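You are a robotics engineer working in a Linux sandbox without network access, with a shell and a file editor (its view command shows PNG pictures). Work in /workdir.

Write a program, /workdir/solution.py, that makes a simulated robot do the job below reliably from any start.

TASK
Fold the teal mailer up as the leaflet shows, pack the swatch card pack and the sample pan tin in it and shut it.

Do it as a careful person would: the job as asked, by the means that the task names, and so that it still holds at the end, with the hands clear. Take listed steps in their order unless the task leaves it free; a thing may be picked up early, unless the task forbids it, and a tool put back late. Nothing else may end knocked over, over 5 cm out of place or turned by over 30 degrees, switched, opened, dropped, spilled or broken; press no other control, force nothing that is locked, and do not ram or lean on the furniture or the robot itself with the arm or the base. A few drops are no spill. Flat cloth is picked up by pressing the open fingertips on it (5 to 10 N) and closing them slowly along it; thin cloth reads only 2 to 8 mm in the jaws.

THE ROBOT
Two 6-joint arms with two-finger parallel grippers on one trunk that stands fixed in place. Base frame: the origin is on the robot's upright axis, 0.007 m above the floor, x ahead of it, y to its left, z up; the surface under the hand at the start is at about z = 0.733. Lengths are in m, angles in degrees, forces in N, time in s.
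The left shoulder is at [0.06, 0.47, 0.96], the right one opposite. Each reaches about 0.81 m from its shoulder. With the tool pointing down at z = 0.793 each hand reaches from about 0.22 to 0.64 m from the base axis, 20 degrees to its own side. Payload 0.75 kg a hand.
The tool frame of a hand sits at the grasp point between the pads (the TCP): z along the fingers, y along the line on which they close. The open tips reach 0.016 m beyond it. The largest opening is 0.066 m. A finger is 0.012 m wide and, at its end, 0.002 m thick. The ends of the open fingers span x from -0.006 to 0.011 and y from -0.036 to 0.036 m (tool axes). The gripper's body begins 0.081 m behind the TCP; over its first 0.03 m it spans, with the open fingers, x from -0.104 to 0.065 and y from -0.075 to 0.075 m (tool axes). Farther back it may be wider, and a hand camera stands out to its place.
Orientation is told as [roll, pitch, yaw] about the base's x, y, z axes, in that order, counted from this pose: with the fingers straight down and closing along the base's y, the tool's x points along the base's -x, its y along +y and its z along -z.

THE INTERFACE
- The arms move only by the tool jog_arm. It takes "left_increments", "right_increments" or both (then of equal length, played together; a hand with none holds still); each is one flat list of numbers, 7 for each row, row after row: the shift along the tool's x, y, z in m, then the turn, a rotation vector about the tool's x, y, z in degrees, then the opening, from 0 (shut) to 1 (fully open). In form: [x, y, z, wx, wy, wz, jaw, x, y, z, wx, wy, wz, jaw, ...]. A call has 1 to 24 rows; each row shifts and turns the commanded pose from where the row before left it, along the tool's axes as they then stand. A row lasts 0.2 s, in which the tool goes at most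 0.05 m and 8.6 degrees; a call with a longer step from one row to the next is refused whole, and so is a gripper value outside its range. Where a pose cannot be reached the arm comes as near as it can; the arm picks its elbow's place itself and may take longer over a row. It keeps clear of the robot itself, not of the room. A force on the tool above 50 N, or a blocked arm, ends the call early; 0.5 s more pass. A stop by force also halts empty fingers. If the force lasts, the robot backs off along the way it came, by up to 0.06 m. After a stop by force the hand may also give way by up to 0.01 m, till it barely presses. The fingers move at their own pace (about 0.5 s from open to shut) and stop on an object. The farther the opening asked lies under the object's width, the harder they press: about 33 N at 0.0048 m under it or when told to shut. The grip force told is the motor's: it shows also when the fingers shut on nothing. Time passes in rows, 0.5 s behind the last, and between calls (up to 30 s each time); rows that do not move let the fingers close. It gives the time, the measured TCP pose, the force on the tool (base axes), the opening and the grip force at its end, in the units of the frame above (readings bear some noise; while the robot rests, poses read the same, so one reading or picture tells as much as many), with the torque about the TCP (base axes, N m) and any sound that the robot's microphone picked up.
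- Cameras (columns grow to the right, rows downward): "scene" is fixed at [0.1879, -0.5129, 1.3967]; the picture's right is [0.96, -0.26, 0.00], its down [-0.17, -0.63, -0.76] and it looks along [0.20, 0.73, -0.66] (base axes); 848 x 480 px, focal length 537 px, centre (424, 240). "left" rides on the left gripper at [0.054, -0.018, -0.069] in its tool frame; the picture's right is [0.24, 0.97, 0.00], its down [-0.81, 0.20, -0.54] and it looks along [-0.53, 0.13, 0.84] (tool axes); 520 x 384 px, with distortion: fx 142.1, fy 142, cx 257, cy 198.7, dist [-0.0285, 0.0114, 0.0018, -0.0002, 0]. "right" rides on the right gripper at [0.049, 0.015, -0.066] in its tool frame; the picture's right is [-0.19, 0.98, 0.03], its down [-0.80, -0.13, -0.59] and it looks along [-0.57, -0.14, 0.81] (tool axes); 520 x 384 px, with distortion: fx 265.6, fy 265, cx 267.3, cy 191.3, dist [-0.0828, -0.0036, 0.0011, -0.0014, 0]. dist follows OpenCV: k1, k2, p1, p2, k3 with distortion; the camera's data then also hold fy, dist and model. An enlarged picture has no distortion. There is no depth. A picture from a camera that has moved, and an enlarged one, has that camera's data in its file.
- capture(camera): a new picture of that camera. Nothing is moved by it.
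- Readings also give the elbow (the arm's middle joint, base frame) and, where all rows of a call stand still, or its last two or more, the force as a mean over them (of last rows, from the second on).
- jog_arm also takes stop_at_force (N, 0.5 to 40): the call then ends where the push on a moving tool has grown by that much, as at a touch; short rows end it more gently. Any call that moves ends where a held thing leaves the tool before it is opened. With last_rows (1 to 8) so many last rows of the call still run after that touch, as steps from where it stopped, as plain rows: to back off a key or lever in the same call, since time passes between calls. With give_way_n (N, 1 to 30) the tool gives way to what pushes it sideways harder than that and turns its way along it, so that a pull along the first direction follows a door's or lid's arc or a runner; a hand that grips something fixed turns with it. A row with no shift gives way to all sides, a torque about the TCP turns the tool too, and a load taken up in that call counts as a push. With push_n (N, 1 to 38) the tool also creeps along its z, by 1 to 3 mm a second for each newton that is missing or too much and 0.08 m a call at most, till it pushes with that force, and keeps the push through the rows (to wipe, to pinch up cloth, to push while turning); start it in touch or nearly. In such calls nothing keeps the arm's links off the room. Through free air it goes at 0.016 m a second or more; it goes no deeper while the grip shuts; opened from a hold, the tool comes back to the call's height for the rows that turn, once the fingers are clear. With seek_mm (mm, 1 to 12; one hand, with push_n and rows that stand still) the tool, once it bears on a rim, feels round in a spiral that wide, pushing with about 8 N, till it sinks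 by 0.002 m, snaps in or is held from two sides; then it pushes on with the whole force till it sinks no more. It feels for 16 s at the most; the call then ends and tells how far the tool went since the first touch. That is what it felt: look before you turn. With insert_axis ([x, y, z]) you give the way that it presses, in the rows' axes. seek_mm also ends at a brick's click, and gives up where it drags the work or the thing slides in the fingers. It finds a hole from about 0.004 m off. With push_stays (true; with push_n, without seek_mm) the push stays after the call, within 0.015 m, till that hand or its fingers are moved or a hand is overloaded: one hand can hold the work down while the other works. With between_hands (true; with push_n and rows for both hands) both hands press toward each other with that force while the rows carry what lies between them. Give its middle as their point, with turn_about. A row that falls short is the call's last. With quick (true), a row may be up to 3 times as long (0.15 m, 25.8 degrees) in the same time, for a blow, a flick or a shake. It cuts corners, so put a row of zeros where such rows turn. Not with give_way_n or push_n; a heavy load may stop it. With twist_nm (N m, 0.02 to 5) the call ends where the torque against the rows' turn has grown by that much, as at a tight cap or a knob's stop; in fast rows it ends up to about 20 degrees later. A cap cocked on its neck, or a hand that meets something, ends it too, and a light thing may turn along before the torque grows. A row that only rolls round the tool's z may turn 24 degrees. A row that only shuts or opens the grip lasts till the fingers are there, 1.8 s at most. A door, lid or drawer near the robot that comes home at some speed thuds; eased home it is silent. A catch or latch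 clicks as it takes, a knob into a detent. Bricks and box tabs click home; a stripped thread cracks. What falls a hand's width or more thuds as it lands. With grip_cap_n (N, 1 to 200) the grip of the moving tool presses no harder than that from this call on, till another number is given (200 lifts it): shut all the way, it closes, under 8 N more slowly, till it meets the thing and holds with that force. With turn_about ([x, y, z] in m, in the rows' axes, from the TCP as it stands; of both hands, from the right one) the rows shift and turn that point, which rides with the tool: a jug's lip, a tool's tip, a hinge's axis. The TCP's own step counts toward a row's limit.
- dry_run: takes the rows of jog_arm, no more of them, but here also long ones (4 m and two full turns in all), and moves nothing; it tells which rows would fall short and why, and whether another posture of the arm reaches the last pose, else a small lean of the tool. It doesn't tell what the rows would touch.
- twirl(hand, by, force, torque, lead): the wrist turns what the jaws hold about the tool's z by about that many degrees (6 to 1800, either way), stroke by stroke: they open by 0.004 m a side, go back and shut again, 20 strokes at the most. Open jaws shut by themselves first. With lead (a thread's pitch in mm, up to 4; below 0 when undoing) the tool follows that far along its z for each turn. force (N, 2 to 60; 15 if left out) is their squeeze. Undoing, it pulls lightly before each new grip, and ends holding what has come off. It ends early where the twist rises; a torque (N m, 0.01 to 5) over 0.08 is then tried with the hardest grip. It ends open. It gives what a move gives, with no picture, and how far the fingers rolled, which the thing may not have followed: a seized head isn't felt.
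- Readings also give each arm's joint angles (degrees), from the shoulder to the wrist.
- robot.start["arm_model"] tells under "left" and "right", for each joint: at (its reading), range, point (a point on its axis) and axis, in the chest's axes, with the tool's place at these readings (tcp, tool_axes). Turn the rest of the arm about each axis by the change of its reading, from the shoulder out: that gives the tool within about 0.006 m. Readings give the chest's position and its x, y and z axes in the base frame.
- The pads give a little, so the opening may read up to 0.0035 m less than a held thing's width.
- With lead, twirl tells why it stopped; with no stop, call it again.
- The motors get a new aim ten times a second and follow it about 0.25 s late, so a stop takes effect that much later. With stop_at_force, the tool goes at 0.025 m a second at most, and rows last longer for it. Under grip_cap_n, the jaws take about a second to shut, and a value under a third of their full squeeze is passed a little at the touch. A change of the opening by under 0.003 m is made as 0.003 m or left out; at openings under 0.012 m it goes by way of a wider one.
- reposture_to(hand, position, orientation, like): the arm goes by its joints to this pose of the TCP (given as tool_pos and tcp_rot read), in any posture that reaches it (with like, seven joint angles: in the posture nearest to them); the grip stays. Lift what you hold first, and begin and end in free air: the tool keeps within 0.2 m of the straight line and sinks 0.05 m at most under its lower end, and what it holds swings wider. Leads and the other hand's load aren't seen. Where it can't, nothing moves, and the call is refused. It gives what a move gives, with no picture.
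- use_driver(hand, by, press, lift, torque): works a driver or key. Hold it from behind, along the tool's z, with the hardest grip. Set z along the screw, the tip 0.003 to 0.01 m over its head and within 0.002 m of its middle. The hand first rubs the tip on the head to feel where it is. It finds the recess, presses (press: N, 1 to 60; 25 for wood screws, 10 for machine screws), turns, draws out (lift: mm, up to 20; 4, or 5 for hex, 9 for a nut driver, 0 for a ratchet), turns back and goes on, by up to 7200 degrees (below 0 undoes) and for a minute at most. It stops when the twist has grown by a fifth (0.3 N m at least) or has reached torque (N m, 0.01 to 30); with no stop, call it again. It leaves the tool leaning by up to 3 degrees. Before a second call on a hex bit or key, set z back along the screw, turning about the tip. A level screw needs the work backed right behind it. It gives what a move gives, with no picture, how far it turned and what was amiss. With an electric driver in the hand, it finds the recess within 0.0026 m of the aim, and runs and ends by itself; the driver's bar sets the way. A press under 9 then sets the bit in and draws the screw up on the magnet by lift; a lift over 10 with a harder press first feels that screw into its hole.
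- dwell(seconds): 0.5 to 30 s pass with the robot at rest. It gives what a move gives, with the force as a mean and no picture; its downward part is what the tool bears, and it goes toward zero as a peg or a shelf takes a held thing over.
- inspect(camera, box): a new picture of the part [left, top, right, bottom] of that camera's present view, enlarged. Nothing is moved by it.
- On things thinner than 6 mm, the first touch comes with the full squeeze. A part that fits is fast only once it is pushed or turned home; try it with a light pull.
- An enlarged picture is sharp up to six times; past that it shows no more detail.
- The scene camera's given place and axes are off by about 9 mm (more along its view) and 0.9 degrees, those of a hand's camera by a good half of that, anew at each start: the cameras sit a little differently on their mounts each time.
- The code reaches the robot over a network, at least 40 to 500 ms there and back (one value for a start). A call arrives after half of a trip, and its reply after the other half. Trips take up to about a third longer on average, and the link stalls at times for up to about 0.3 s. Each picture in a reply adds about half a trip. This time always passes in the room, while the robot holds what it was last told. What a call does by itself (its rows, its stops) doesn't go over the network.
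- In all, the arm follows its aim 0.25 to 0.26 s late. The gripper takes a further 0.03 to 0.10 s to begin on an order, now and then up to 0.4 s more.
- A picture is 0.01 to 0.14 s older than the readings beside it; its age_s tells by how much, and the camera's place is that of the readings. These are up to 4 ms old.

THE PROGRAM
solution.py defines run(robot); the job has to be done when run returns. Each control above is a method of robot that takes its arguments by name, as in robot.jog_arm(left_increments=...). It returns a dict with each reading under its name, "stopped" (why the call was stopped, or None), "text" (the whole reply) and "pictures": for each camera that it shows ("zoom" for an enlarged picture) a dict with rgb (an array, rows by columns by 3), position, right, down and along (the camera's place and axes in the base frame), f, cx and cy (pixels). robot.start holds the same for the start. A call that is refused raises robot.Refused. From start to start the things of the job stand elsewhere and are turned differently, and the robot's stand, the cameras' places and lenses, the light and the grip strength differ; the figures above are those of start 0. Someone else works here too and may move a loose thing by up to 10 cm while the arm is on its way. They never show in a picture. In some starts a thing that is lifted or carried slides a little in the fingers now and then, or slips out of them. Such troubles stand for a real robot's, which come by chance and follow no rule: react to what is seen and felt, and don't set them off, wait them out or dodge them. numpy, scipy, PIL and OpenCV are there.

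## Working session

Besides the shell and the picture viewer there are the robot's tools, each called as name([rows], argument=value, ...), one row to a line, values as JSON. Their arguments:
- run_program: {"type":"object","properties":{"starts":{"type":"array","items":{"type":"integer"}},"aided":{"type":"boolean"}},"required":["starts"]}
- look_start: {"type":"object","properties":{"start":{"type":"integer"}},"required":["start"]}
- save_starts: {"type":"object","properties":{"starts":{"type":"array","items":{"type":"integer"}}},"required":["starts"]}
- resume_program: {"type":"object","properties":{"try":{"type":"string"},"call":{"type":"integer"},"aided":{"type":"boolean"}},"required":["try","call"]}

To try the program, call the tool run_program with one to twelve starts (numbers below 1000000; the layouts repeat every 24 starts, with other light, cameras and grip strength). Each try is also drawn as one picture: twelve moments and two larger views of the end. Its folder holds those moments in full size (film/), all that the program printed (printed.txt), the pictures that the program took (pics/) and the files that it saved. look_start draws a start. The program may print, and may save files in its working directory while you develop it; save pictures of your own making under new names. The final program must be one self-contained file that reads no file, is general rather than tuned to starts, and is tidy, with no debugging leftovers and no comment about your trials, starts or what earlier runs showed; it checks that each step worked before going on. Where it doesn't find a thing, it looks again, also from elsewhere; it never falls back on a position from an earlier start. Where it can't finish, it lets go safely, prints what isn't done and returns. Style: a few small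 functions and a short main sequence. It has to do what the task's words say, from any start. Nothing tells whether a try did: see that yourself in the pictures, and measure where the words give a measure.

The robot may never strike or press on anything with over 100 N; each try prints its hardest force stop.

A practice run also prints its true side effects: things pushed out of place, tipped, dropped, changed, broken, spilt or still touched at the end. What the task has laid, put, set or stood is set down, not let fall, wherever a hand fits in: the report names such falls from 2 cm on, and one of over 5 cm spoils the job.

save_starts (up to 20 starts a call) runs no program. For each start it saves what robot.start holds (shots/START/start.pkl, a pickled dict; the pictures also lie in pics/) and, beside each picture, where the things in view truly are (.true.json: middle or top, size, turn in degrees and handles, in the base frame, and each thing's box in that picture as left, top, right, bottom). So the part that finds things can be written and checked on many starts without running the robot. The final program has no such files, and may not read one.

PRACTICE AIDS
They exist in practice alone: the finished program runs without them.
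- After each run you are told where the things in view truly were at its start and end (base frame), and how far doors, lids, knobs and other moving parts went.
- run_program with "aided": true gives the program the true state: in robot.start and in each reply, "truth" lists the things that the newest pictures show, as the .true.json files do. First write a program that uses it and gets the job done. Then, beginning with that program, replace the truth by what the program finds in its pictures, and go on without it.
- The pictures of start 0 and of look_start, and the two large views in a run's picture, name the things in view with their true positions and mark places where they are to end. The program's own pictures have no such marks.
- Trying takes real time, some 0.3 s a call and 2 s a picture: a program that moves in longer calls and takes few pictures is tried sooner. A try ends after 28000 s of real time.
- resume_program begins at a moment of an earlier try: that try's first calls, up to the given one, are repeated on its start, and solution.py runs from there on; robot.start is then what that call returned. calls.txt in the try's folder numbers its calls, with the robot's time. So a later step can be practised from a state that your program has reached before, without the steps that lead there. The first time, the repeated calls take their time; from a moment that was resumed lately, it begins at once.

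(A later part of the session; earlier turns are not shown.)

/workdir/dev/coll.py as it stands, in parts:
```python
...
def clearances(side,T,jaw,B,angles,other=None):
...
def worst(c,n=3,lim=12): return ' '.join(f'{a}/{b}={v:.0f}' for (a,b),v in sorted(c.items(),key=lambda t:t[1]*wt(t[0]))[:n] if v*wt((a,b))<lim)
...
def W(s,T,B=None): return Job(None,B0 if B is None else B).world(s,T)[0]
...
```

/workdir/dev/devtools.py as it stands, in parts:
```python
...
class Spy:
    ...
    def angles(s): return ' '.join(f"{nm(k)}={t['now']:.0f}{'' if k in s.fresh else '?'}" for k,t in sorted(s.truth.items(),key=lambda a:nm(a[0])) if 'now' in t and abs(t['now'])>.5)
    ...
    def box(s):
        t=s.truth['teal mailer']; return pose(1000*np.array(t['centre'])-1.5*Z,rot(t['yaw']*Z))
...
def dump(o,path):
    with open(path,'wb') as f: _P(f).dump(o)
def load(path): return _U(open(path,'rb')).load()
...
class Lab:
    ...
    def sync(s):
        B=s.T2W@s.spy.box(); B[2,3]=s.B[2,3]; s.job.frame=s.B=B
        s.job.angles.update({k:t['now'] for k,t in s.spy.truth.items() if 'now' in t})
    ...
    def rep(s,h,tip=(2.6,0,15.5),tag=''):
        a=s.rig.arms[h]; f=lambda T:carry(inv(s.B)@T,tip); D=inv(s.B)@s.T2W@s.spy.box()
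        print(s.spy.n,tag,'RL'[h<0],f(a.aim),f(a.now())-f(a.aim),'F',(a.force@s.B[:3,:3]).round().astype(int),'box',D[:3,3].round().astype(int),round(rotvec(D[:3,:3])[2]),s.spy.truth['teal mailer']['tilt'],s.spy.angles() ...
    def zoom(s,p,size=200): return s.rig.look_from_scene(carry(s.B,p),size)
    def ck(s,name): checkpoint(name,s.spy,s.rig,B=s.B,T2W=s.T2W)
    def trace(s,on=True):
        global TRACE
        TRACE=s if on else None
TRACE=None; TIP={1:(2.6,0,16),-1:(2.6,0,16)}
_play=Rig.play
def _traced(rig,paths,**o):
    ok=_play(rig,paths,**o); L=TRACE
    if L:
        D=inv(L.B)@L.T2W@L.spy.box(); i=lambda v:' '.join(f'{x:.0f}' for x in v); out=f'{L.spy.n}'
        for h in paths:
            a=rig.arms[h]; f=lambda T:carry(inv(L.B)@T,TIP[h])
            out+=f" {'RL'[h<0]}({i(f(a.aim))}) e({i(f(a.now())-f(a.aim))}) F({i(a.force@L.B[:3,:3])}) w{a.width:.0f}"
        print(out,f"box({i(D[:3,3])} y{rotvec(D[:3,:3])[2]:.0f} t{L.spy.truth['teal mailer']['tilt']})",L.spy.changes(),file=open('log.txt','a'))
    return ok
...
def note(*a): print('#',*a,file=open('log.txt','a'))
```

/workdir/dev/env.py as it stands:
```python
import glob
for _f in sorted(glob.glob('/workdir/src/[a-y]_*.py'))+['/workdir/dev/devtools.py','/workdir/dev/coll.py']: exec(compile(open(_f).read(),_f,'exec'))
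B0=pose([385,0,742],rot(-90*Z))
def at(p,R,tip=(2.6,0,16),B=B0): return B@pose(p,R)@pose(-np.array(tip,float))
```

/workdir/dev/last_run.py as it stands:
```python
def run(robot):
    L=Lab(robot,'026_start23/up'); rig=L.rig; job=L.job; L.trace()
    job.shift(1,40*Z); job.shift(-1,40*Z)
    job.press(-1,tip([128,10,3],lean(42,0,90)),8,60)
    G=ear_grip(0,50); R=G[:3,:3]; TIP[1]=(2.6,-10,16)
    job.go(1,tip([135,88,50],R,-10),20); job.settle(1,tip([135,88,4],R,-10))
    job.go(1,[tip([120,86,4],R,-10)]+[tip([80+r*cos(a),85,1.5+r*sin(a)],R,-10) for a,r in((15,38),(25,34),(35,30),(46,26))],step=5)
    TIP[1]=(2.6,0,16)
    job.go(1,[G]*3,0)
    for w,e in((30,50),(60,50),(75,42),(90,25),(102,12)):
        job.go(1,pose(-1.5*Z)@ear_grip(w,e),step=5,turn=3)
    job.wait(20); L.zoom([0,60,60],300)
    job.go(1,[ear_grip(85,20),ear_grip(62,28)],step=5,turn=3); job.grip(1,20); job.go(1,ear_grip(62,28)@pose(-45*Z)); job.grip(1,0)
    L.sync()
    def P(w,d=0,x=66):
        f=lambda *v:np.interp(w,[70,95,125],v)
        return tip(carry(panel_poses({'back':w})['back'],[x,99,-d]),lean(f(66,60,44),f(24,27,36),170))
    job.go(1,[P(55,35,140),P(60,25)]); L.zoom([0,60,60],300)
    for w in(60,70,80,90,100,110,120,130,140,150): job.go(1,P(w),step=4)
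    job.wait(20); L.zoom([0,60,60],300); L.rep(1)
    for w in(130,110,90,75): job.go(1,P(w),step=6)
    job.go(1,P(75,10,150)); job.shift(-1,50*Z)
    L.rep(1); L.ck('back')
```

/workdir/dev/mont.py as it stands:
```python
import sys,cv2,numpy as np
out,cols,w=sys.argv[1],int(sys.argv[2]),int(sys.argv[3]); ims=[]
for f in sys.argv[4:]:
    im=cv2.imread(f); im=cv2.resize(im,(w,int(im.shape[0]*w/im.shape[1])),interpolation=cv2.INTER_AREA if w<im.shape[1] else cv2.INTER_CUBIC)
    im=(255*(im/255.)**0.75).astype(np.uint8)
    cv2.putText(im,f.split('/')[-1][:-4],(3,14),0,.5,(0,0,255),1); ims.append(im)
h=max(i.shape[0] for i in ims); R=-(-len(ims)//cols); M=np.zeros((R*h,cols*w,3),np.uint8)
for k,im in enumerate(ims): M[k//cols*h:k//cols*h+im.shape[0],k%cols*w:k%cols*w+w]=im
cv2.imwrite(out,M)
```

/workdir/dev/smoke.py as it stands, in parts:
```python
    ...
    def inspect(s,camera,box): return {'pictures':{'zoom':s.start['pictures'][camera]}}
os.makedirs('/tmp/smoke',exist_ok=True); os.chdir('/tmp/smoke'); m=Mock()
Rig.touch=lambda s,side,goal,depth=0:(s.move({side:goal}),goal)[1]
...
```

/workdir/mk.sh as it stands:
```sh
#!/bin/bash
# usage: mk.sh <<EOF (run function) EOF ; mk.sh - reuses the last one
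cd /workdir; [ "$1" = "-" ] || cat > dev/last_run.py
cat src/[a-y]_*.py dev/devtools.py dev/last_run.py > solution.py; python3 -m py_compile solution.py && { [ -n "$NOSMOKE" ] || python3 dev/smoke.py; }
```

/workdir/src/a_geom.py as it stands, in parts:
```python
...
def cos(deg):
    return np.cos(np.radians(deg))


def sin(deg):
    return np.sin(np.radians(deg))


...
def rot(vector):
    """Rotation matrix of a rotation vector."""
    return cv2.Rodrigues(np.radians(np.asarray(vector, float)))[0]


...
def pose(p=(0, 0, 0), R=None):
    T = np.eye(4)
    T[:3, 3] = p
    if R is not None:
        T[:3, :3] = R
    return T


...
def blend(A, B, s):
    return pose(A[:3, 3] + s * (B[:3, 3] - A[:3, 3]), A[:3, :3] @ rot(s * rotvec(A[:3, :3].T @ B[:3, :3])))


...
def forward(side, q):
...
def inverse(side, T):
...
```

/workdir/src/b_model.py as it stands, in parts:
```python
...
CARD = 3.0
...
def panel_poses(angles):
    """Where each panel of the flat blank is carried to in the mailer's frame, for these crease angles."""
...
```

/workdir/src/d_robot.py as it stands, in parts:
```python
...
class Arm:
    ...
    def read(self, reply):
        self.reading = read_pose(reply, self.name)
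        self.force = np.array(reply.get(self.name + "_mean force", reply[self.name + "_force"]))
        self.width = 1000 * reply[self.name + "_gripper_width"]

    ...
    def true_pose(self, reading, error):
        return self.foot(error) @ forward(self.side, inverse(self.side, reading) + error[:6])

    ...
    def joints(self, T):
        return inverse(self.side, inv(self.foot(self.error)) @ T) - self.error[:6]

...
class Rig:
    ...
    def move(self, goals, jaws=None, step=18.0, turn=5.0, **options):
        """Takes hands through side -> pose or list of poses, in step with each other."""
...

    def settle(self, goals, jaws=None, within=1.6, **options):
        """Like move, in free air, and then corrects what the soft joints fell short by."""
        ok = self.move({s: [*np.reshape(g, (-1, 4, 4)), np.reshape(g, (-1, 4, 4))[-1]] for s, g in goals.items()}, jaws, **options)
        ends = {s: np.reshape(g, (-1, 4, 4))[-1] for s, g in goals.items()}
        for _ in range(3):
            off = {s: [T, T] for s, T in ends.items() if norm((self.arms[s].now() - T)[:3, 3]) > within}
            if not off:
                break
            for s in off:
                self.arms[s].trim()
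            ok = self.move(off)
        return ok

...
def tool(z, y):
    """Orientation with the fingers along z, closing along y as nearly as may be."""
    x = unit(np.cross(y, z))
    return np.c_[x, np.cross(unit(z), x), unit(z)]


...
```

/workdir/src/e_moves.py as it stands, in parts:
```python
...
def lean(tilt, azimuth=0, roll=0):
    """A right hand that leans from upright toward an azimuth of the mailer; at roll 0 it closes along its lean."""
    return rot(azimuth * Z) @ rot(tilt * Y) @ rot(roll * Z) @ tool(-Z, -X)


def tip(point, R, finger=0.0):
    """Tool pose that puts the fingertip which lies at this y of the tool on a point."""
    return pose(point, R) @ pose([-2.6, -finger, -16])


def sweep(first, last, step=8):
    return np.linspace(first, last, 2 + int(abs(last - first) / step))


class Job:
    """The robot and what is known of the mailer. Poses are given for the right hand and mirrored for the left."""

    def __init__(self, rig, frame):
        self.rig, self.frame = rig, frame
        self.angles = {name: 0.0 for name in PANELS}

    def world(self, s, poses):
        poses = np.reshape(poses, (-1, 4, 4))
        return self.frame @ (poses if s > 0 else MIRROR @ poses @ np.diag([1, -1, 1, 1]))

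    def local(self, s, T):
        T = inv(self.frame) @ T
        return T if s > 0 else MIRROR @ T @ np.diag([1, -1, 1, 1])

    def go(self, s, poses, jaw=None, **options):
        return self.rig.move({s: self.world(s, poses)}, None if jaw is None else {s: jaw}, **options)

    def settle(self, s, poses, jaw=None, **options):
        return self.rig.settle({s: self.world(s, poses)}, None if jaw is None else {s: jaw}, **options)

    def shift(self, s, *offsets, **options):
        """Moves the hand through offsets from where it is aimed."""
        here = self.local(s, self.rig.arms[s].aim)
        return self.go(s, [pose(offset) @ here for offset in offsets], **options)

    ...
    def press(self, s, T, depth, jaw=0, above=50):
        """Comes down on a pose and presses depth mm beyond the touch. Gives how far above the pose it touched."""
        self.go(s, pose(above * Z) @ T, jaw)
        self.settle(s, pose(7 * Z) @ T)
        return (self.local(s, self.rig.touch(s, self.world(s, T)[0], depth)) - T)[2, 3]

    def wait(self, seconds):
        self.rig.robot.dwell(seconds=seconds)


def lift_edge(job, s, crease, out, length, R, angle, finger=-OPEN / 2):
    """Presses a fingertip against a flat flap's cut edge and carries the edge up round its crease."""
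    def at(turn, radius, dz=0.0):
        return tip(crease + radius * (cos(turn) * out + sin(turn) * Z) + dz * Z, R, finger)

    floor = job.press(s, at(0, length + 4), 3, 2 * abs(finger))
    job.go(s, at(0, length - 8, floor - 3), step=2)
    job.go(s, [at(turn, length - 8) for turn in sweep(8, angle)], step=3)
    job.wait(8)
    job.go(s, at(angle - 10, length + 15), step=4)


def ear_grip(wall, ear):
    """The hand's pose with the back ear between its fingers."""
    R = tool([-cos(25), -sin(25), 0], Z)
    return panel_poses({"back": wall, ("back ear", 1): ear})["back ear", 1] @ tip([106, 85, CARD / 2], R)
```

resume_program(try="026_start23", call=95, aided=true)

```text
start 23: the program ran to its end; ended at 272 s after 45 calls; force stops 0; side effects: post box right dust is still touched; picture: runs/030_start23/film.png
truly, at the start (base frame, m): teal mailer middle [0.37, 0.098, 0.749], turned -97.0 degrees; swatch card pack middle [0.332, -0.267, 0.756], turned 110.0 degrees; teal mailer inside top [0.374, 0.097, 0.751], turned -97.0 degrees; sample pan tin middle [0.589, 0.262, 0.758], turned -125.0 degrees; teal mailer right inner wall middle [0.349, -0.077, 0.749], turned to -0.0 degrees (shut 90.0, open 0.0); teal mailer right wall top middle [0.353, -0.046, 0.749], turned to -0.0 degrees (shut 90.0, open 0.0); teal mailer right outer wall middle [0.357, -0.014, 0.749], turned to -0.0 degrees (shut 90.0, open 0.0); teal mailer right front ear middle [0.279, 0.005, 0.749], turned to -0.0 degrees (shut 90.0, open 0.0); teal mailer right back ear middle [0.436, -0.013, 0.749], turned to 0.0 degrees (shut 90.0, open 0.0); teal mailer right lid wing middle [0.518, -0.013, 0.749], turned to 0.0 degrees (shut 90.0, open 0.0); teal mailer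 left front ear middle [0.303, 0.209, 0.749], turned to -0.0 degrees (shut 90.0, open 0.0); teal mailer front wall middle [0.29, 0.107, 0.749], turned to -0.0 degrees (shut 90.0, open 0.0); teal mailer back wall middle [0.45, 0.088, 0.749], turned to -0.0 degrees (shut 90.0, open 0.0); teal mailer left outer wall middle [0.383, 0.21, 0.749], turned to -0.0 degrees (shut 90.0, open 0.0); teal mailer left wall top middle [0.387, 0.242, 0.749], turned to -0.0 degrees (shut 90.0, open 0.0); teal mailer left inner wall middle [0.391, 0.273, 0.749], turned to -0.0 degrees (shut 90.0, open 0.0)
truly, at the end (base frame, m): teal mailer middle [0.402, 0.026, 0.774], turned -88.0 degrees; swatch card pack middle [0.332, -0.267, 0.756], turned 110.0 degrees; teal mailer inside top [0.406, 0.026, 0.776], turned -88.0 degrees; sample pan tin middle [0.589, 0.262, 0.758], turned -125.0 degrees; teal mailer right lid wing middle [0.509, -0.05, 0.885], turned to 0.8 degrees (shut 90.0, open 0.0); teal mailer left outer wall middle [0.399, 0.138, 0.761], turned to 1.2 degrees (shut 90.0, open 0.0); teal mailer left back ear middle [0.463, 0.133, 0.791], turned to 0.7 degrees (shut 90.0, open 0.0); teal mailer right back ear middle [0.461, -0.067, 0.821], turned to 27.4 degrees (shut 90.0, open 0.0); teal mailer left inner wall middle [0.396, 0.201, 0.756], turned to 1.5 degrees (shut 90.0, open 0.0); teal mailer left front ear middle [0.32, 0.124, 0.753], turned to 1.6 degrees (shut 90.0, open 0.0); teal mailer left lid wing middle [0.503, 0.134, 0.862], turned to 0.3 degrees (shut 90.0, open 0.0); teal mailer lid middle [0.506, 0.042, 0.873], turned to -0.0 degrees (shut 90.0, open 0.0); teal mailer right outer wall middle [0.406, -0.086, 0.788], turned to 0.0 degrees (shut 90.0,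 open 0.0); teal mailer right wall top middle [0.407, -0.118, 0.792], turned to -0.2 degrees (shut 90.0, open 0.0); teal mailer back wall middle [0.468, 0.032, 0.805], turned to 54.1 degrees (shut 90.0, open 0.0); teal mailer right inner wall middle [0.408, -0.148, 0.801], turned to 10.3 degrees (shut 90.0, open 0.0)
truly, parts that move: teal mailer right inner wall turns from 90 (shut) to 0 (open) degrees: -0 at the start, -0 to 10.3 on the way, 10.3 at the end; teal mailer right wall top turns from 90 (shut) to 0 (open) degrees: -0 at the start, -0.5 to -0 on the way, -0.2 at the end; teal mailer right outer wall turns from 90 (shut) to 0 (open) degrees: -0 at the start, -0 to 0.1 on the way, 0 at the end; teal mailer right front ear turns from 90 (shut) to 0 (open) degrees: -0 at the start, -0 to 12 on the way, 12 at the end; teal mailer right back ear turns from 90 (shut) to 0 (open) degrees: 0 at the start, 0 to 50 on the way, 27.4 at the end; teal mailer right lid wing turns from 90 (shut) to 0 (open) degrees: 0 at the start, 0 to 0.8 on the way, 0.8 at the end; teal mailer left front ear turns from 90 (shut) to 0 (open) degrees: -0 at the start, -0 to 2.2 on the way, 1.6 at the end; teal mailer front wall turns from 90 (shut) to 0 (open) degrees: -0 at the start, -0 to -0 on the way, 0 at the end
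  !! 120 right hand out of reach, : row 19 (row 19: joint 6 at its end ; short by 0.002 m and 5.0 degrees)
  !! 122 right hand out of reach, : row 1 (row 1: joint 6 at its end ; short by 0.003 m and 2.0 degrees)
  !! 123 right hand out of reach, : row 1 (row 1: joint 6 at its end ; short by 0.003 m and 2.0 degrees)
133  R [ 92.7 105.   99.2] [0. 0. 0.] F [ 2 -1  0] box [-1  1 20] 1 9 Lbe=1 Lfe=1 Lout=3 Ltop=6 Rbe=28 Rfe=12? Rinn=10? Rwin=1 back=54
139  R [ 84.3 105.1 111.3] [-3.2 -2.9 -0.1] F [ 2 -6  2] box [-8  4 25] 3 10 Lbe=1 Lfe=2 Linn=2 Lout=1 Ltop=2 Rbe=27 Rfe=12? Rinn=10? Rwin=1 back=54
CHECKPOINT back call 140 t 271.4
```

```bash
cd /workdir && ./lg | tail -n +6; python3 dev/mont.py view/m.png 3 500 $(ls -d runs/* | tail -1)/pics/*zoom.png
```

```text
101 L(-128 10 3) e(0 2 5) F(-12 -13 18) w60 box(1 1 1 y0 t0) 
102 L(-128 10 1) e(0 2 7) F(-13 -13 20) w60 box(1 1 1 y0 t0) 
103 L(-128 10 -1) e(0 2 8) F(-13 -16 23) w60 box(1 1 1 y0 t0) 
104 R(135 88 50) e(-1 0 -1) F(5 -13 1) w20 box(1 1 1 y0 t0) 
105 R(135 88 4) e(-2 1 -1) F(8 -16 8) w20 box(1 1 1 y0 t0) 
106 R(135 88 4) e(-1 0 -1) F(-6 16 -5) w20 box(1 1 1 y0 t0) 
107 R(98 85 20) e(1 2 -2) F(10 -15 3) w20 box(1 1 1 y0 t0) Rbe=47
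108 R(97 85 21) e(0 3 0) F(-6 15 -4) w2 box(2 1 0 y0 t0) Rbe=50
109 R(97 71 34) e(1 3 2) F(-5 11 -2) w2 box(2 1 1 y0 t0) back=30
110 R(97 51 39) e(1 3 3) F(-3 6 -2) w2 box(2 1 0 y0 t0) back=60
111 R(99 43 37) e(1 2 3) F(-1 4 7) w2 box(2 1 0 y0 t0) Rbe=42 back=74
112 R(104 41 34) e(1 2 4) F(10 -9 13) w2 box(2 1 0 y0 t0) Rbe=25 back=89
113 R(105 39 32) e(1 2 3) F(13 -13 16) w2 box(2 1 0 y0 t0) Rbe=12 back=101
116 R(103 56 37) e(1 3 2) F(4 -4 0) w2 box(2 2 1 y0 t0) Rbe=28 back=62
117 R(103 56 37) e(1 2 1) F(3 -3 -1) w20 box(2 2 0 y0 t0) back=55
118 R(139 48 63) e(-2 -1 -5) F(-4 6 -6) w20 box(2 2 0 y0 t0) 
119 R(139 48 63) e(-2 -2 -4) F(-4 6 -5) w0 box(2 2 0 y0 t0) 
120 R(135 90 33) e(0 0 0) F(1 -8 5) w0 box(0 0 0 y0 t0) 
122 R(135 93 32) e(0 0 0) F(3 -9 4) w0 box(0 0 0 y0 t0) 
123 R(132 93 31) e(0 0 0) F(3 -8 5) w0 box(0 0 0 y0 t0) 
124 R(129 94 31) e(0 0 0) F(2 -8 4) w0 box(0 0 0 y0 t0) 
125 R(124 96 35) e(0 0 0) F(3 -7 3) w0 box(0 0 0 y0 t0) 
126 R(117 98 42) e(0 0 0) F(1 -2 0) w0 box(0 0 0 y0 t0) 
127 R(112 98 47) e(0 0 0) F(1 -1 -4) w0 box(0 0 0 y0 t0) 
128 R(105 102 65) e(0 0 0) F(1 0 -4) w0 box(0 0 0 y0 t0) 
129 R(100 105 78) e(0 0 0) F(1 -1 0) w0 box(0 0 8 y0 t4) Lfe=2 Lout=3 Ltop=2 back=53
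130 R(95 105 92) e(0 0 0) F(1 1 -6) w0 box(-1 0 16 y0 t7) Ltop=5
131 R(92 105 99) e(0 0 0) F(2 -1 0) w0 box(-1 1 19 y0 t9) Ltop=6
134 R(90 106 103) e(0 0 0) F(3 -1 -4) w0 box(-1 1 22 y1 t10) 
135 R(88 106 106) e(0 0 0) F(7 -5 -1) w0 box(-1 1 24 y1 t11) Ltop=8
136 R(87 104 106) e(0 0 0) F(7 -3 -1) w0 box(-1 1 24 y1 t11) back=54
137 R(84 105 111) e(0 0 0) F(8 -10 2) w0 box(-2 1 28 y1 t12) Ltop=10
138 R(84 105 111) e(0 0 0) F(5 -5 1) w0 box(-2 2 28 y1 t12) 
139 L(-130 8 49) e(-1 1 -2) F(4 7 -5) w60 box(-8 4 25 y3 t10) Linn=2 Lout=1 Ltop=2
140 R(84 105 111) e(-4 -3 0) F(3 -6 -1) w0 L(-130 8 49) e(-1 1 -2) F(3 7 -5) w60 box(-9 4 25 y3 t10) 
```

View /workdir/view/m.png

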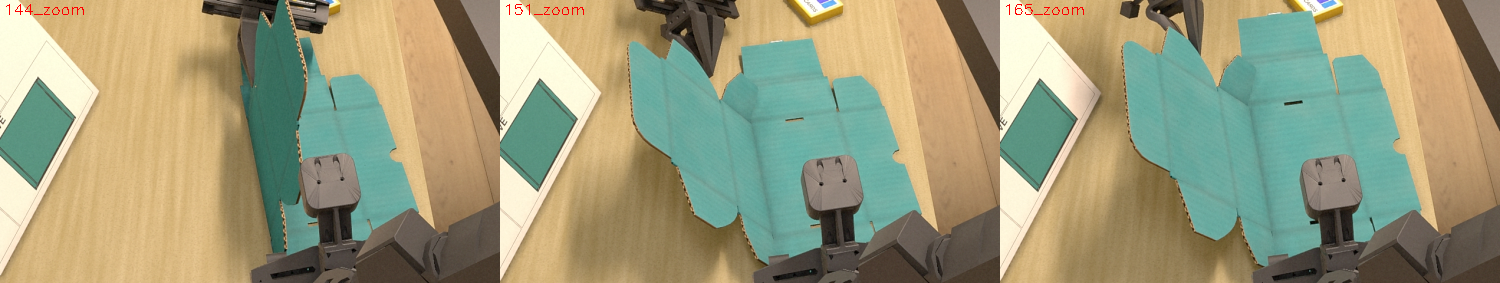

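```bash
cd /workdir && python3 - <<'E'
s=open('src/d_robot.py').read()
s=s.replace('''    def settle(self, goals''','''    def travel(self, side, goal, jaw):
        """Takes a hand through free air by its joints, so that it can turn far without meeting their ends."""
        arm = self.arms[side]
        first, last = arm.joints(arm.aim), arm.joints(goal)
        steps = np.linspace(first, last, 2 + int(abs(last - first).max() / 4))[1:]
        return self.move({side: [arm.true_pose(forward(side, q), arm.error) for q in steps]}, {side: jaw}, turn=6.5)

    def settle(self, goals''')
open('src/d_robot.py','w').write(s)
s=open('src/e_moves.py').read()
s=s.replace('''    def settle(self, s, poses''','''    def travel(self, s, T, jaw):
        """Goes round by the hand's own side, clear of the mailer, and turns there to the orientation of T."""
        def aside(P):
            return pose([max(P[0, 3], 200), P[1, 3], max(P[2, 3], 110)], P[:3, :3])

        self.go(s, aside(self.local(s, self.rig.arms[s].aim)))
        self.rig.travel(s, self.world(s, aside(T))[0], jaw)
        return self.go(s, T)

    def settle(self, s, poses''')
s=s.replace("self.go(s, pose(above * Z) @ T, jaw)","self.travel(s, pose(above * Z) @ T, jaw)")
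open('src/e_moves.py','w').write(s)
s=open('dev/devtools.py').read()
s=s.replace("""    ok=_play(rig,paths,**o); L=TRACE
    if L:
""","""    L=TRACE; state=lambda:(L.T2W@L.spy.box(),{k:t['now'] for k,t in L.spy.truth.items() if 'now' in t})
    if L: before=state(); hands={h:(a.aim,a.jaw) for h,a in rig.arms.items()}
    ok=_play(rig,paths,**o)
    if L:
        pickle.dump((L.spy.n,paths,hands,before,state()),open('moves.pkl','ab'))
""")
open('dev/devtools.py','w').write(s)
E
cat > dev/audit.py <<'E'
# worst clearances of each call of a traced run (or of the smoke run: argument 's')
import sys; exec(open('/workdir/dev/env.py').read())
d='/tmp/smoke' if sys.argv[1:2]==['s'] else sys.argv[1] if sys.argv[1:] else sorted(glob.glob('/workdir/runs/*'))[-1]
f=open(d+'/moves.pkl','rb'); last=None
while True:
    try: n,paths,hands,(B1,A1),(B2,A2)=pickle.load(f)
    except EOFError: break
    N=max(map(len,paths.values()))
    for h,p in paths.items():
        c={}
        for k in list(range(N-1,-1,-4)):
            u=(k+1)/N; get=lambda h:paths[h][min(k,len(paths[h])-1)] if h in paths else hands[h]
            for key,v in clearances(h,*get(h),blend(B1,B2,u),{a:round(A1.get(a,0)*(1-u)+u*A2[a]) for a in A2},get(-h)).items():
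                if not(key[0] in('f+','f-') and key[1]!='other' and v>-3): c[key]=min(v,c.get(key,99))
        w=worst(c,3,7); names=''.join(x for x in w if x.isalpha())
        if w and names!=last: print(n,'RL'[h<0],w)
        last=names
E
sed -i "s#os.chdir('/tmp/smoke');#os.chdir('/tmp/smoke'); os.system('rm -f moves.pkl log.txt');#" dev/smoke.py
sed -i 's/lean(f(66,60,44),f(24,27,36),170)/lean(f(67,62,44),f(25,28,37),214)/; s/job.go(1,\[P(55,35,140),P(60,25)\])/job.travel(1,P(55,30,140),0); job.go(1,P(60,22))/' dev/last_run.py; ./mk.sh -
```

```text
smoke ok 52 [((34, 'right'), array([ 23.,  70.,  48.,  74.,  79., 122.]))]
```

resume_program(try="026_start23", call=95, aided=true)

```text
start 23: the program ran to its end; ended at 297 s after 52 calls; force stops 0; side effects: none; picture: runs/031_start23/film.png
truly, at the start (base frame, m): teal mailer middle [0.37, 0.098, 0.749], turned -97.0 degrees; swatch card pack middle [0.332, -0.267, 0.756], turned 110.0 degrees; teal mailer inside top [0.374, 0.097, 0.751], turned -97.0 degrees; sample pan tin middle [0.589, 0.262, 0.758], turned -125.0 degrees; teal mailer right inner wall middle [0.349, -0.077, 0.749], turned to -0.0 degrees (shut 90.0, open 0.0); teal mailer right wall top middle [0.353, -0.046, 0.749], turned to -0.0 degrees (shut 90.0, open 0.0); teal mailer right outer wall middle [0.357, -0.014, 0.749], turned to -0.0 degrees (shut 90.0, open 0.0); teal mailer right front ear middle [0.279, 0.005, 0.749], turned to -0.0 degrees (shut 90.0, open 0.0); teal mailer right back ear middle [0.436, -0.013, 0.749], turned to 0.0 degrees (shut 90.0, open 0.0); teal mailer right lid wing middle [0.518, -0.013, 0.749], turned to 0.0 degrees (shut 90.0, open 0.0); teal mailer left front ear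 middle [0.303, 0.209, 0.749], turned to -0.0 degrees (shut 90.0, open 0.0); teal mailer front wall middle [0.29, 0.107, 0.749], turned to -0.0 degrees (shut 90.0, open 0.0); teal mailer back wall middle [0.45, 0.088, 0.749], turned to -0.0 degrees (shut 90.0, open 0.0); teal mailer left outer wall middle [0.383, 0.21, 0.749], turned to -0.0 degrees (shut 90.0, open 0.0); teal mailer left wall top middle [0.387, 0.242, 0.749], turned to -0.0 degrees (shut 90.0, open 0.0); teal mailer left inner wall middle [0.391, 0.273, 0.749], turned to -0.0 degrees (shut 90.0, open 0.0)
truly, at the end (base frame, m): teal mailer middle [0.39, 0.015, 0.75], turned -94.0 degrees; swatch card pack middle [0.332, -0.267, 0.756], turned 110.0 degrees; teal mailer inside top [0.394, 0.015, 0.751], turned -94.0 degrees; sample pan tin middle [0.589, 0.262, 0.758], turned -125.0 degrees; teal mailer left outer wall middle [0.397, 0.127, 0.749], turned to -0.0 degrees (shut 90.0, open 0.0); teal mailer left inner wall middle [0.401, 0.191, 0.75], turned to 0.0 degrees (shut 90.0, open 0.0); teal mailer right back ear middle [0.438, -0.089, 0.778], turned to 19.9 degrees (shut 90.0, open 0.0); teal mailer left back ear middle [0.459, 0.113, 0.775], turned to -1.4 degrees (shut 90.0, open 0.0); teal mailer right lid wing middle [0.474, -0.083, 0.851], turned to 1.4 degrees (shut 90.0, open 0.0); teal mailer right inner wall middle [0.379, -0.16, 0.755], turned to 10.3 degrees (shut 90.0, open 0.0); teal mailer right wall top middle [0.381, -0.13, 0.75], turned to 1.3 degrees (shut 90.0, open 0.0); teal mailer left lid wing middle [0.486, 0.102, 0.851], turned to 0.2 degrees (shut 90.0, open 0.0); teal mailer left front ear middle [0.318, 0.122, 0.75], turned to 1.4 degrees (shut 90.0, open 0.0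); teal mailer right outer wall middle [0.383, -0.097, 0.75], turned to 0.0 degrees (shut 90.0, open 0.0); teal mailer back wall middle [0.452, 0.011, 0.777], turned to 69.1 degrees (shut 90.0, open 0.0); teal mailer lid middle [0.48, 0.009, 0.85], turned to 0.0 degrees (shut 90.0, open 0.0)
truly, parts that move: teal mailer right inner wall turns from 90 (shut) to 0 (open) degrees: -0 at the start, -0 to 10.3 on the way, 10.3 at the end; teal mailer right wall top turns from 90 (shut) to 0 (open) degrees: -0 at the start, -0.5 to 5 on the way, 1.3 at the end; teal mailer right outer wall turns from 90 (shut) to 0 (open) degrees: -0 at the start, -7.8 to 0.1 on the way, 0 at the end; teal mailer right front ear turns from 90 (shut) to 0 (open) degrees: -0 at the start, -0 to 12 on the way, 12 at the end; teal mailer right back ear turns from 90 (shut) to 0 (open) degrees: 0 at the start, 0 to 49.9 on the way, 19.9 at the end; teal mailer right lid wing turns from 90 (shut) to 0 (open) degrees: 0 at the start, 0 to 1.9 on the way, 1.4 at the end; teal mailer left front ear turns from 90 (shut) to 0 (open) degrees: -0 at the start, -0 to 2 on the way, 1.4 at the end; teal mailer front wall turns from 90 (shut) to 0 (open) degrees: -0 at the start, -0 to -0 on the way, 0 at the end
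140  R [66.3 11.3 26.9] [ 3.  21.6 18.3] F [-1 17  7] box [ 2 -7  4] -3 2 Lbe=-2 Lfe=2 Lout=2 Rbe=15 Rfe=12? Rinn=10? Rout=-8 Rtop=1 Rwin=1 back=123
146  R [150.4  75.1  44.6] [-0.2 -0.5 -4.6] F [-4 10 -6] box [ 2 -8  1] -3 0 Lbe=-1 Lfe=1 Rbe=20 Rfe=12? Rinn=10 Rtop=1 Rwin=1 back=69
CHECKPOINT back call 147 t 296.5
```

```bash
cd /workdir && ./lg | tail -n 24; python3 dev/audit.py; python3 dev/mont.py view/m.png 3 500 $(ls -d runs/* | tail -1)/pics/*zoom.png
```

```text
119 R(103 56 37) e(0 4 2) F(3 -3 0) w20 box(2 2 0 y0 t0) back=55
120 R(139 48 63) e(0 -1 -6) F(-4 6 -5) w20 box(2 2 0 y0 t0) 
121 R(139 48 63) e(0 -1 -4) F(-3 7 -6) w0 box(2 2 0 y0 t0) 
122 R(188 46 99) e(-1 1 -4) F(-3 6 -5) w0 box(0 0 0 y0 t0) 
125 R(185 105 105) e(-3 0 -3) F(2 -10 2) w0 box(0 0 0 y0 t0) 
126 R(140 105 22) e(0 5 10) F(8 -15 15) w0 box(0 0 0 y0 t0) 
127 R(66 96 31) e(0 0 1) F(6 -12 5) w0 box(0 0 0 y0 t0) 
129 R(66 77 42) e(0 1 -5) F(-5 13 -7) w0 box(0 0 1 y0 t0) Rwin=2 back=64
130 R(66 69 46) e(0 2 -5) F(-5 13 -6) w0 box(0 0 1 y0 t1) back=72
131 R(66 61 48) e(0 3 -5) F(-5 14 -7) w0 box(0 0 2 y0 t1) back=80
132 R(66 53 49) e(0 3 -4) F(-6 14 -1) w0 box(0 0 3 y0 t1) Lfe=1 Lout=1 back=91
133 R(66 45 49) e(0 5 -3) F(-8 15 -6) w0 box(1 -1 3 y0 t2) Rout=-2 back=98
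134 R(66 37 47) e(2 7 -1) F(0 2 0) w0 box(1 -3 3 y-1 t1) Rout=-4 back=101
135 R(66 29 43) e(3 10 1) F(2 4 1) w0 box(2 -6 2 y-2 t1) 
136 R(66 22 39) e(3 12 7) F(-6 17 -1) w0 box(2 -7 3 y-2 t2) Rout=-7 back=107
137 R(66 16 33) e(3 17 12) F(-4 19 2) w0 box(3 -7 3 y-3 t2) Rbe=27 Rtop=3 back=108
138 R(66 11 27) e(3 22 18) F(-1 17 7) w0 box(3 -7 3 y-3 t2) Rtop=5
141 R(66 22 39) e(1 6 2) F(8 -9 5) w0 box(3 -7 3 y-3 t1) Lbe=-1 Rbe=14 Rout=-5 Rtop=1 back=117
142 R(66 37 47) e(-1 2 -1) F(5 -7 3) w0 box(3 -7 1 y-3 t1) Rbe=20 Rout=-1 back=99
143 R(66 53 49) e(-1 2 -1) F(4 -9 4) w0 box(3 -7 1 y-3 t0) Lout=0 Rout=0 back=82
144 R(66 65 47) e(-1 0 -3) F(4 -11 3) w0 box(3 -7 1 y-3 t0) back=70
145 R(150 75 44) e(-1 0 -5) F(-5 10 -7) w0 box(3 -7 0 y-3 t0) 
146 L(-130 8 50) e(0 -2 -3) F(5 7 -5) w60 box(2 -8 1 y-3 t0) 
147 R(150 75 44) e(0 -1 -5) F(-4 10 -6) w0 L(-130 8 50) e(0 -3 -2) F(4 7 -5) w60 box(2 -8 1 y-3 t0) 
109 R joint/q1=3
112 R joint/q4lo=3
114 R cam/Rinn=3
115 R f-/Rbe=-4 cam/Rinn=-4 joint/q5=-0
118 R f-/Rbe=-4 cam/Rinn=2
126 R rail/table=-11 d405/table=-10 joint/q1=2
129 R f-/Rwin=-6 rail/table=1 joint/q1=1
130 R f-/Rwin=-3 rail/Rwin=5
131 R rail/Rwin=2
134 R rail/Rwin=4
135 R f-/Rwin=-4 f-/back=-4 f-/Rbe=-4
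136 R f-/Rbe=-6 f-/back=-6 f-/Rwin=-4
137 R f-/back=-7 f-/Rbe=-6 f-/Rwin=-6
138 R f-/Rwin=-8 f-/back=-7 f-/Rbe=-7
142 R rail/Rwin=4
144 R f-/Rwin=-3 rail/Rwin=-2
```

View /workdir/view/m.png

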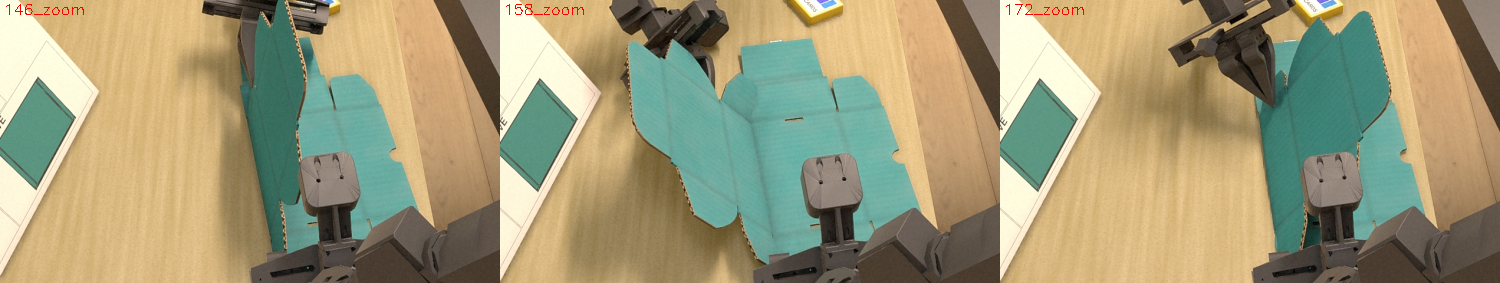

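```bash
cd /workdir; cat > /tmp/a.py <<'E'
exec(open('/workdir/dev/env.py').read())
B=pose([380,0,742],rot(-90*Z))
H=W(-1,tip([130,10,3],lean(42,0,90)),B)
def grip(e,w,ear,b,flip):
    n='back' if e>0 else 'front'; A={n:w,(n+' ear',1):ear}
    if e<0: A['back']=88
    return (1,W(1,panel_poses(A)[n+' ear',1]@tip([100,e*92,1.5],tool([-cos(b),-e*sin(b),0],flip*Z)),B),8,B,A,(H,60))
for e in(1,-1):
  for flip in(1,-1):
    print('e',e,'flip',flip)
    for w,ear in((0,50),(40,50),(75,40),(90,15),(105,-5),(125,-20),(155,-22)):
        o=[]
        for b in(10,25,35,45):
            s=grip(e,w,ear,b,flip); c=clearances(*s); o.append(f'{b}:{worst(c,1,9)}'.ljust(24))
        print(w,ear,*o)
E
python3 /tmp/a.py
```

```text
e 1 flip 1
0 50 10:                      25:joint/q1=5            35:joint/q1=-11          45:joint/q1=-17         
40 50 10:                      25:                      35:                      45:                     
75 40 10:joint/q3=5            25:                      35:                      45:                     
90 15 10:cam/Rinn=-4           25:                      35:                      45:                     
105 -5 10:cam/table=-7          25:                      35:                      45:                     
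125 -20 10:joint/q5=-6           25:joint/q5=-7           35:joint/q5=-6           45:joint/q5=-2          
155 -22 10:rail/table=-7         25:rail/Rinn=1           35:rail/Rinn=3           45:joint/q3=-3          
e 1 flip -1
0 50 10:joint/q5=0            25:joint/q5=-6           35:joint/q1=-7           45:joint/q1=-17         
40 50 10:                      25:                      35:                      45:                     
75 40 10:d405/table=-30        25:d405/table=9          35:                      45:                     
90 15 10:d405/table=-52        25:d405/table=-15        35:                      45:cam/Rwin=8           
105 -5 10:d405/table=-52        25:d405/table=-17        35:                      45:cam/Rwin=7           
125 -20 10:d405/table=-25        25:d405/table=9          35:                      45:cam/Rwin=9           
155 -22 10:rail/table=-9         25:rail/table=1          35:rail/Rinn=3           45:joint/q3=-2          
e -1 flip 1
0 50 10:                      25:joint/q3=0            35:cam/platform=-1       45:wrist/platform=-12   
40 50 10:                      25:                      35:                      45:joint/q4lo=1         
75 40 10:d405/table=-30        25:rail/Rwin=-3          35:rail/Rwin=-0          45:rail/Rwin=4          
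90 15 10:d405/table=-52        25:d405/table=-15        35:                      45:                     
105 -5 10:d405/table=-52        25:d405/table=-17        35:                      45:                     
125 -20 10:d405/table=-25        25:d405/table=9          35:                      45:cam/Rwin=8           
155 -22 10:rail/table=-9         25:rail/table=1          35:cam/Rwin=0            45:cam/Rwin=-4          
e -1 flip -1
0 50 10:d405/platform=-17     25:d405/platform=-39     35:d405/platform=-53     45:d405/platform=-69    
40 50 10:joint/q5=-1           25:joint/q5=2            35:                      45:joint/q4lo=1         
75 40 10:rail/Rwin=-3          25:rail/Rwin=-3          35:rail/Rwin=1           45:rail/Rwin=7          
90 15 10:cam/Rinn=-4           25:                      35:                      45:                     
105 -5 10:cam/table=-7          25:                      35:                      45:                     
125 -20 10:cam/table=6           25:                      35:                      45:d405/Rwin=6          
155 -22 10:rail/table=-7         25:rail/Rinn=1           35:rail/Rinn=3           45:body/Rwin=4          
```

```bash
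cd /workdir && python3 - <<'E'
s=open('src/e_moves.py').read()
s=s[:s.index('def ear_grip')]
s=s.replace("    job.wait(8)\n","    job.wait(10)\n")
open('src/e_moves.py','w').write(s)
E
cat > src/f_walls.py <<'E'
# ---------------------------------------------------------------- the front and back walls

END = {"front": -1, "back": 1}


def ear_grip(wall, angle, ear, slant, flip):
    """The hand's pose with a wall's ear between its fingers, which slant in from the ear's top corner."""
    R = tool([-cos(slant), -END[wall] * sin(slant), 0], flip * Z)
    name = wall + " ear", 1
    return panel_poses({wall: angle, name: ear})[name] @ tip([98, END[wall] * 90, CARD / 2], R)


def start_wall(job, wall):
    """Lifts a wall's ear off the table, pinches it and raises the wall by it."""
    y = END[wall] * 90
    lift_edge(job, 1, np.array([80, END[wall] * 76, CARD / 2]), X, 47, lean(15), 45)
    R = ear_grip(wall, 0, 50, 20, 1)[:3, :3]
    job.travel(1, tip([137, y, 40], R, -10), 20)
    job.settle(1, tip([137, y, 5], R, -10))
    job.go(1, [tip([80 + r * cos(a), y, CARD / 2 + r * sin(a)], R, -10)
               for a, r in ((4, 40), (15, 36), (25, 30), (35, 24), (45, 18))], step=5)
    job.go(1, [ear_grip(wall, 0, 50, 20, 1)] * 3, 0)
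    job.go(1, [ear_grip(wall, a, 50, 20, 1) for a in sweep(0, 70)], step=5, turn=3)
    job.wait(20)
    job.go(1, ear_grip(wall, 42, 32, 20, 1), step=5, turn=3)
    job.grip(1, 20)
    job.go(1, ear_grip(wall, 42, 32, 20, 1) @ pose(-50 * Z))


def overbend_wall(job, wall, angle):
    """Cranks a raised wall over to an angle by its ear and holds it there, so that its crease takes a set."""
    def grip(a):
        return ear_grip(wall, a, np.interp(a, [now, max(105, now + 5), 130], [ear, -5, -22]), 37, -END[wall])

    now, ear = job.angles[wall], job.angles[wall + " ear", 1]
    job.travel(1, grip(now) @ pose(-50 * Z), 24)
    job.settle(1, grip(now))
    job.grip(1, 0)
    job.go(1, [grip(a) for a in sweep(now, 120)], step=5, turn=3)
    job.go(1, [grip(a) for a in sweep(120, angle)], step=5, turn=3)
    job.wait(30)
    job.go(1, grip(angle))
    job.go(1, [grip(a) for a in sweep(angle, 105)] + [ear_grip(wall, 90, -8, 37, -END[wall])], step=5, turn=3)
    job.grip(1, 24)
    job.go(1, ear_grip(wall, 90, -8, 37, -END[wall]) @ pose(-50 * Z))


E
./mk.sh <<'E'
def run(robot):
    L=Lab(robot,'026_start23/placed'); rig=L.rig; job=L.job; L.trace(); M=type(robot).__name__=='Mock'
    job.press(-1,tip([128,0,3],lean(42,0,90)),8,60)
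    for w in('back','front'): note(w); start_wall(job,w); L.sync()
    for w in('front','back'):
        L.zoom([0,0,30],300); L.sync()
        if M: job.angles.update({w:40,(w+' ear',1):28})
        note(w); overbend_wall(job,w,153)
    job.shift(-1,50*Z); L.zoom([0,0,30],300)
    L.rep(1); L.ck('walls')
E
```

```text
smoke ok 101 [((32, 'right'), array([  44.,   35.,  114., -176.,   23., -160.])), ((34, 'right'), array([  43.,   35.,  114., -180.,   24., -157.])), ((53, 'right'), array([  55.,   21.,  135., -179.,   20., -108.])), ((54, 'right'), array([  55.,   28.,  134., -178.,   27., -109.])), ((55, 'right'), array([  54.,   25.,  135., -178.,   27., -109.])), ((56, 'right'), array([  55.,   29.,  134., -178.,   27., -109.]))]
```

```bash
cd /workdir && cat > /tmp/a.py <<'E'
exec(open('/workdir/dev/env.py').read())
st=pickle.load(open('shots/23/start.pkl','rb')); print([j['range'] for j in st['arm_model']['right']['joints']] if 'joints' in st['arm_model']['right'] else st['arm_model']['right'])
B=pose([385,0,742],rot(-90*Z))
H=W(-1,tip([130,0,3],lean(42,0,90)),B)
for flip in(1,-1):
  for w,ear in((0,50),(0,60),(15,50),(30,50),(55,50),(65,50)):
    o=[]
    for b in(0,10,20):
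        T=W(1,ear_grip('front',w,ear,b,flip),B); c=clearances(1,T,8,B,{'back':40,'front':w,('front ear',1):ear},(H,60)); o.append(f'{b}:{inverse(1,T)[3:].astype(int)} {worst(c,1,9)}'.ljust(40))
    print(flip,w,ear,*o)
for p in([127,-76,0],[127,76,0],[200,-76,110],[206,0,0]): print(p,inverse(1,W(1,tip(p,lean(15),-33),B)).astype(int))
E
python3 /tmp/a.py
```

```text
{'at': [52.54, 20.38, 0.0, 77.46, 0.15, 82.91, 52.43], 'range': [[-175.0, 175.0], [-104.0, 70.0], [0.0, 0.0], [2.0, 178.0], [-175.0, 175.0], [-105.0, 126.0], [-175.0, 175.0]], 'point': [[0.06, -0.47, -0.0481], [0.06, -0.47, 0.0], [0.06, -0.47, 0.0], [0.1575, -0.3427, 0.2605], [0.278, -0.1855, 0.2332], [0.3382, -0.1068, 0.2195], [0.3372, -0.1078, 0.1148]], 'axis': [[0.0, 0.0, 1.0], [-0.7938, 0.6082, 0.0], [0.0, 0.0, 0.0], [-0.7938, 0.6082, 0.0], [0.6025, 0.7864, -0.1365], [-0.7936, 0.6084, 0.0025], [-0.01, -0.0089, -0.9999]], 'slides': [False, False, False, False, False, False, False], 'tcp': [0.3363, -0.1086, 0.0198], 'tool_axes': [[-1.0, -0.0008, 0.0092], [-0.0009, 1.0, -0.0089], [-0.0092, -0.0089, -0.9999]]}
1 0 50 0:[ 97  27 -45]                          10:[132  21 -75]                         20:[ 173   24 -108] joint/q3=-3         
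1 0 60 0:[62 21 -8]                             10:[ 88   8 -30] joint/q4lo=1            20:[-158    8 -137] joint/q4lo=1        
1 15 50 0:[ 74  40 -17]                          10:[ 87  28 -26]                         20:[114  18 -48]                        
1 30 50 0:[65 54 -2]                             10:[69 42 -3]                            20:[74 30 -5]                           
1 55 50 0:[63 78 16] d405/table=-13              10:[61 67 17]                            20:[59 57 20]                           
1 65 50 0:[64 87 22] d405/table=-32              10:[61 77 24] d405/table=-7              20:[58 67 26]                           
-1 0 50 0:[ 99  26 133] d405/platform=7          10:[135  21 103] d405/platform=-12       20:[174  24  70] d405/platform=-28      
-1 0 60 0:[ 64  21 171] joint/q5=2               10:[ 92   8 146] d405/platform=-8        20:[-156    9   41] d405/platform=-23   
-1 15 50 0:[ 75  39 161]                          10:[ 88  27 152]                         20:[116  17 130] d405/platform=5        
-1 30 50 0:[ 65  54 177] joint/q5=-5              10:[ 69  42 176] joint/q5=-4             20:[ 75  29 174] joint/q5=-2            
-1 55 50 0:[  63   78 -163]                       10:[  61   67 -162]                      20:[  59   56 -159]                     
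-1 65 50 0:[  64   87 -156] cam/Rinn=5            10:[  61   77 -155]                      20:[  58   67 -153]                     
[127, -76, 0] [ 51  31 106  18  30  36]
[127, 76, 0] [38 47 74 15 49 29]
[200, -76, 110] [ 44   9 116  15  44  34]
[206, 0, 0] [ 36  31 107  21  34  18]
```

```bash
cd /workdir && python3 - <<'E'
s=open('src/f_walls.py').read()
a=s.index('def start_wall'); b=s.index('def overbend_wall')
s=s[:a]+'''def start_wall(job, wall):
    """Lifts a wall's ear off the table, pinches it and raises the wall by it."""
    def grip(a, ear):
        return ear_grip(wall, a, ear, slant, 1)

    y, (slant, angle) = END[wall] * 90, {"back": (18, 80), "front": (8, 60)}[wall]
    lift_edge(job, 1, np.array([80, END[wall] * 76, CARD / 2]), X, 47, lean(15), 45)
    R = grip(0, 50)[:3, :3]
    job.travel(1, tip([137, y, 40], R, -10), 20)
    job.settle(1, tip([137, y, 5], R, -10))
    job.go(1, [tip([80 + r * cos(a), y, CARD / 2 + r * sin(a)], R, -10)
               for a, r in ((4, 40), (15, 36), (25, 30), (35, 24), (45, 18))], step=5)
    job.go(1, [grip(0, 50)] * 3, 0)
    job.go(1, [grip(a, 50 + a / 10) for a in sweep(0, angle)], step=5, turn=3)
    job.wait(20)
    job.go(1, [grip(0.8 * angle, 45), grip(0.57 * angle, 35)], step=5, turn=3)
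    job.grip(1, 20)
    job.go(1, grip(0.57 * angle, 35) @ pose(-50 * Z))


'''+s[b:]
open('src/f_walls.py','w').write(s)
E
./mk.sh -
```

```text
smoke ok 100 [((31, 'right'), array([  44.,   32.,  109., -179.,    9., -149.])), ((32, 'right'), array([  53.,   38.,  116., -144.,   39.,  174.])), ((34, 'right'), array([  42.,   34.,  114.,  175.,   27., -152.]))]
```

```bash
cd /workdir && python3 - <<'E'
s=open('src/d_robot.py').read()
a=s.index('    def travel('); b=s.index('    def settle(')
s=s[:a]+'''    def travel(self, side, via, goal, jaw):
        """Takes a hand through free air by its joints, so that it can turn far without meeting their ends.

        It does most of its rolling at the pose via."""
        arm = self.arms[side]
        first, middle, last = (arm.joints(T) for T in (arm.aim, via, goal))
        rolls = [np.clip(q[5] + (q[3] - middle[3]) * cos((q[4] + middle[4]) / 2), -165, 165) for q in (first, last)]
        stops = [first, np.r_[middle[:5], rolls[0]], np.r_[middle[:5], rolls[1]], last]
        steps = np.vstack([np.linspace(a, b, 2 + int(abs(b - a).max() / 4))[1:] for a, b in zip(stops, stops[1:])])
        return self.move({side: [arm.true_pose(forward(side, q), arm.error) for q in steps]}, {side: jaw}, turn=6.5)

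'''+s[b:]
open('src/d_robot.py','w').write(s)
s=open('src/e_moves.py').read()
a=s.index('    def travel('); b=s.index('    def settle(')
s=s[:a]+'''    def travel(self, s, T, jaw):
        """Goes to a pose in free air, round by the hand's own side."""
        return self.rig.travel(s, *self.world(s, [ASIDE, T]), jaw)

'''+s[b:]
s=s.replace("class Job:","ASIDE = tip([240, -10, 110], lean(10))\n\n\nclass Job:")
open('src/e_moves.py','w').write(s)
E
./mk.sh -
```

```text
smoke ok 94 [((27, 'right'), array([  44.,   32.,  109., -179.,    9., -149.])), ((28, 'right'), array([  53.,   38.,  116., -144.,   39.,  174.])), ((30, 'right'), array([  42.,   34.,  114.,  175.,   27., -152.]))]
```

```bash
cd /workdir && sed -n 24,31p /tmp/smoke/log.txt; cat > /tmp/a.py <<'E'
exec(open('/workdir/dev/env.py').read())
f=open('/tmp/smoke/moves.pkl','rb')
while 1:
    n,paths,hands,_,_=pickle.load(f)
    if n in(71,72): print(n,np.array([inverse(1,T) for T,j in paths[1]])[::2].astype(int))
    if n>72: break
E
python3 /tmp/a.py
```

```text
72 R(90 43 42) e(3 -4 -8) F(1 1 0) w0 box(0 -0 1 y0 t0) 
74 R(95 71 36) e(-0 2 -2) F(1 1 0) w0 box(0 -0 1 y0 t0) 
75 R(95 71 36) e(-0 2 -2) F(1 1 0) w20 box(0 -0 1 y0 t0) 
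76 R(134 62 66) e(0 2 11) F(1 1 0) w20 box(0 -0 1 y0 t0) 
# front
79 R(99 -76 60) e(-5 2 -1) F(1 1 0) w66 box(0 -0 1 y0 t0) 
80 R(99 -76 17) e(2 -2 -5) F(1 1 0) w66 box(0 -0 1 y0 t0) 
81 R(99 -76 17) e(-9 8 22) F(1 1 0) w66 box(0 -0 1 y0 t0) 
72 [[  28   57   62   48   65    1]
 [  29   54   67   47   60   -1]
 [  30   51   72   47   54   -4]
 [  31   47   77   47   49   -6]
 [  32   45   81   47   43   -9]
 [  34   42   85   47   37  -12]
 [  35   40   89   48   31  -15]
 [  37   38   93   50   24  -19]
 [  38   36   97   54   18  -24]
 [  40   35  100   62   12  -33]
 [  42   34  103   85    6  -58]
 [  44   33  106  152    5 -126]
 [  46   33  109 -169   10 -164]
 [  48   33  111 -158   16 -176]
 [  50   34  113 -152   23  177]
 [  52   35  114 -149   30  173]
 [  54   37  115 -147   37  171]]
```

```bash
cd /workdir && python3 - <<'E'
s=open('src/f_walls.py').read()
s=s.replace('(slant, angle) = END[wall] * 90, {"back": (18, 80), "front": (8, 60)}','(slant, angle, ear) = END[wall] * 90, {"back": (22, 82, 22), "front": (8, 60, 56)}')
s=s.replace("grip(a, 50 + a / 10)","grip(a, np.interp(a, [10, angle], [50, ear]))")
s=s.replace("[grip(0.8 * angle, 45), grip(0.57 * angle, 35)]","[grip(0.8 * angle, 15 + ear / 2), grip(0.57 * angle, 30)]").replace("grip(0.57 * angle, 35)","grip(0.57 * angle, 30)")
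open('src/f_walls.py','w').write(s)
E
./mk.sh -
```

```text
smoke ok 94 []
```

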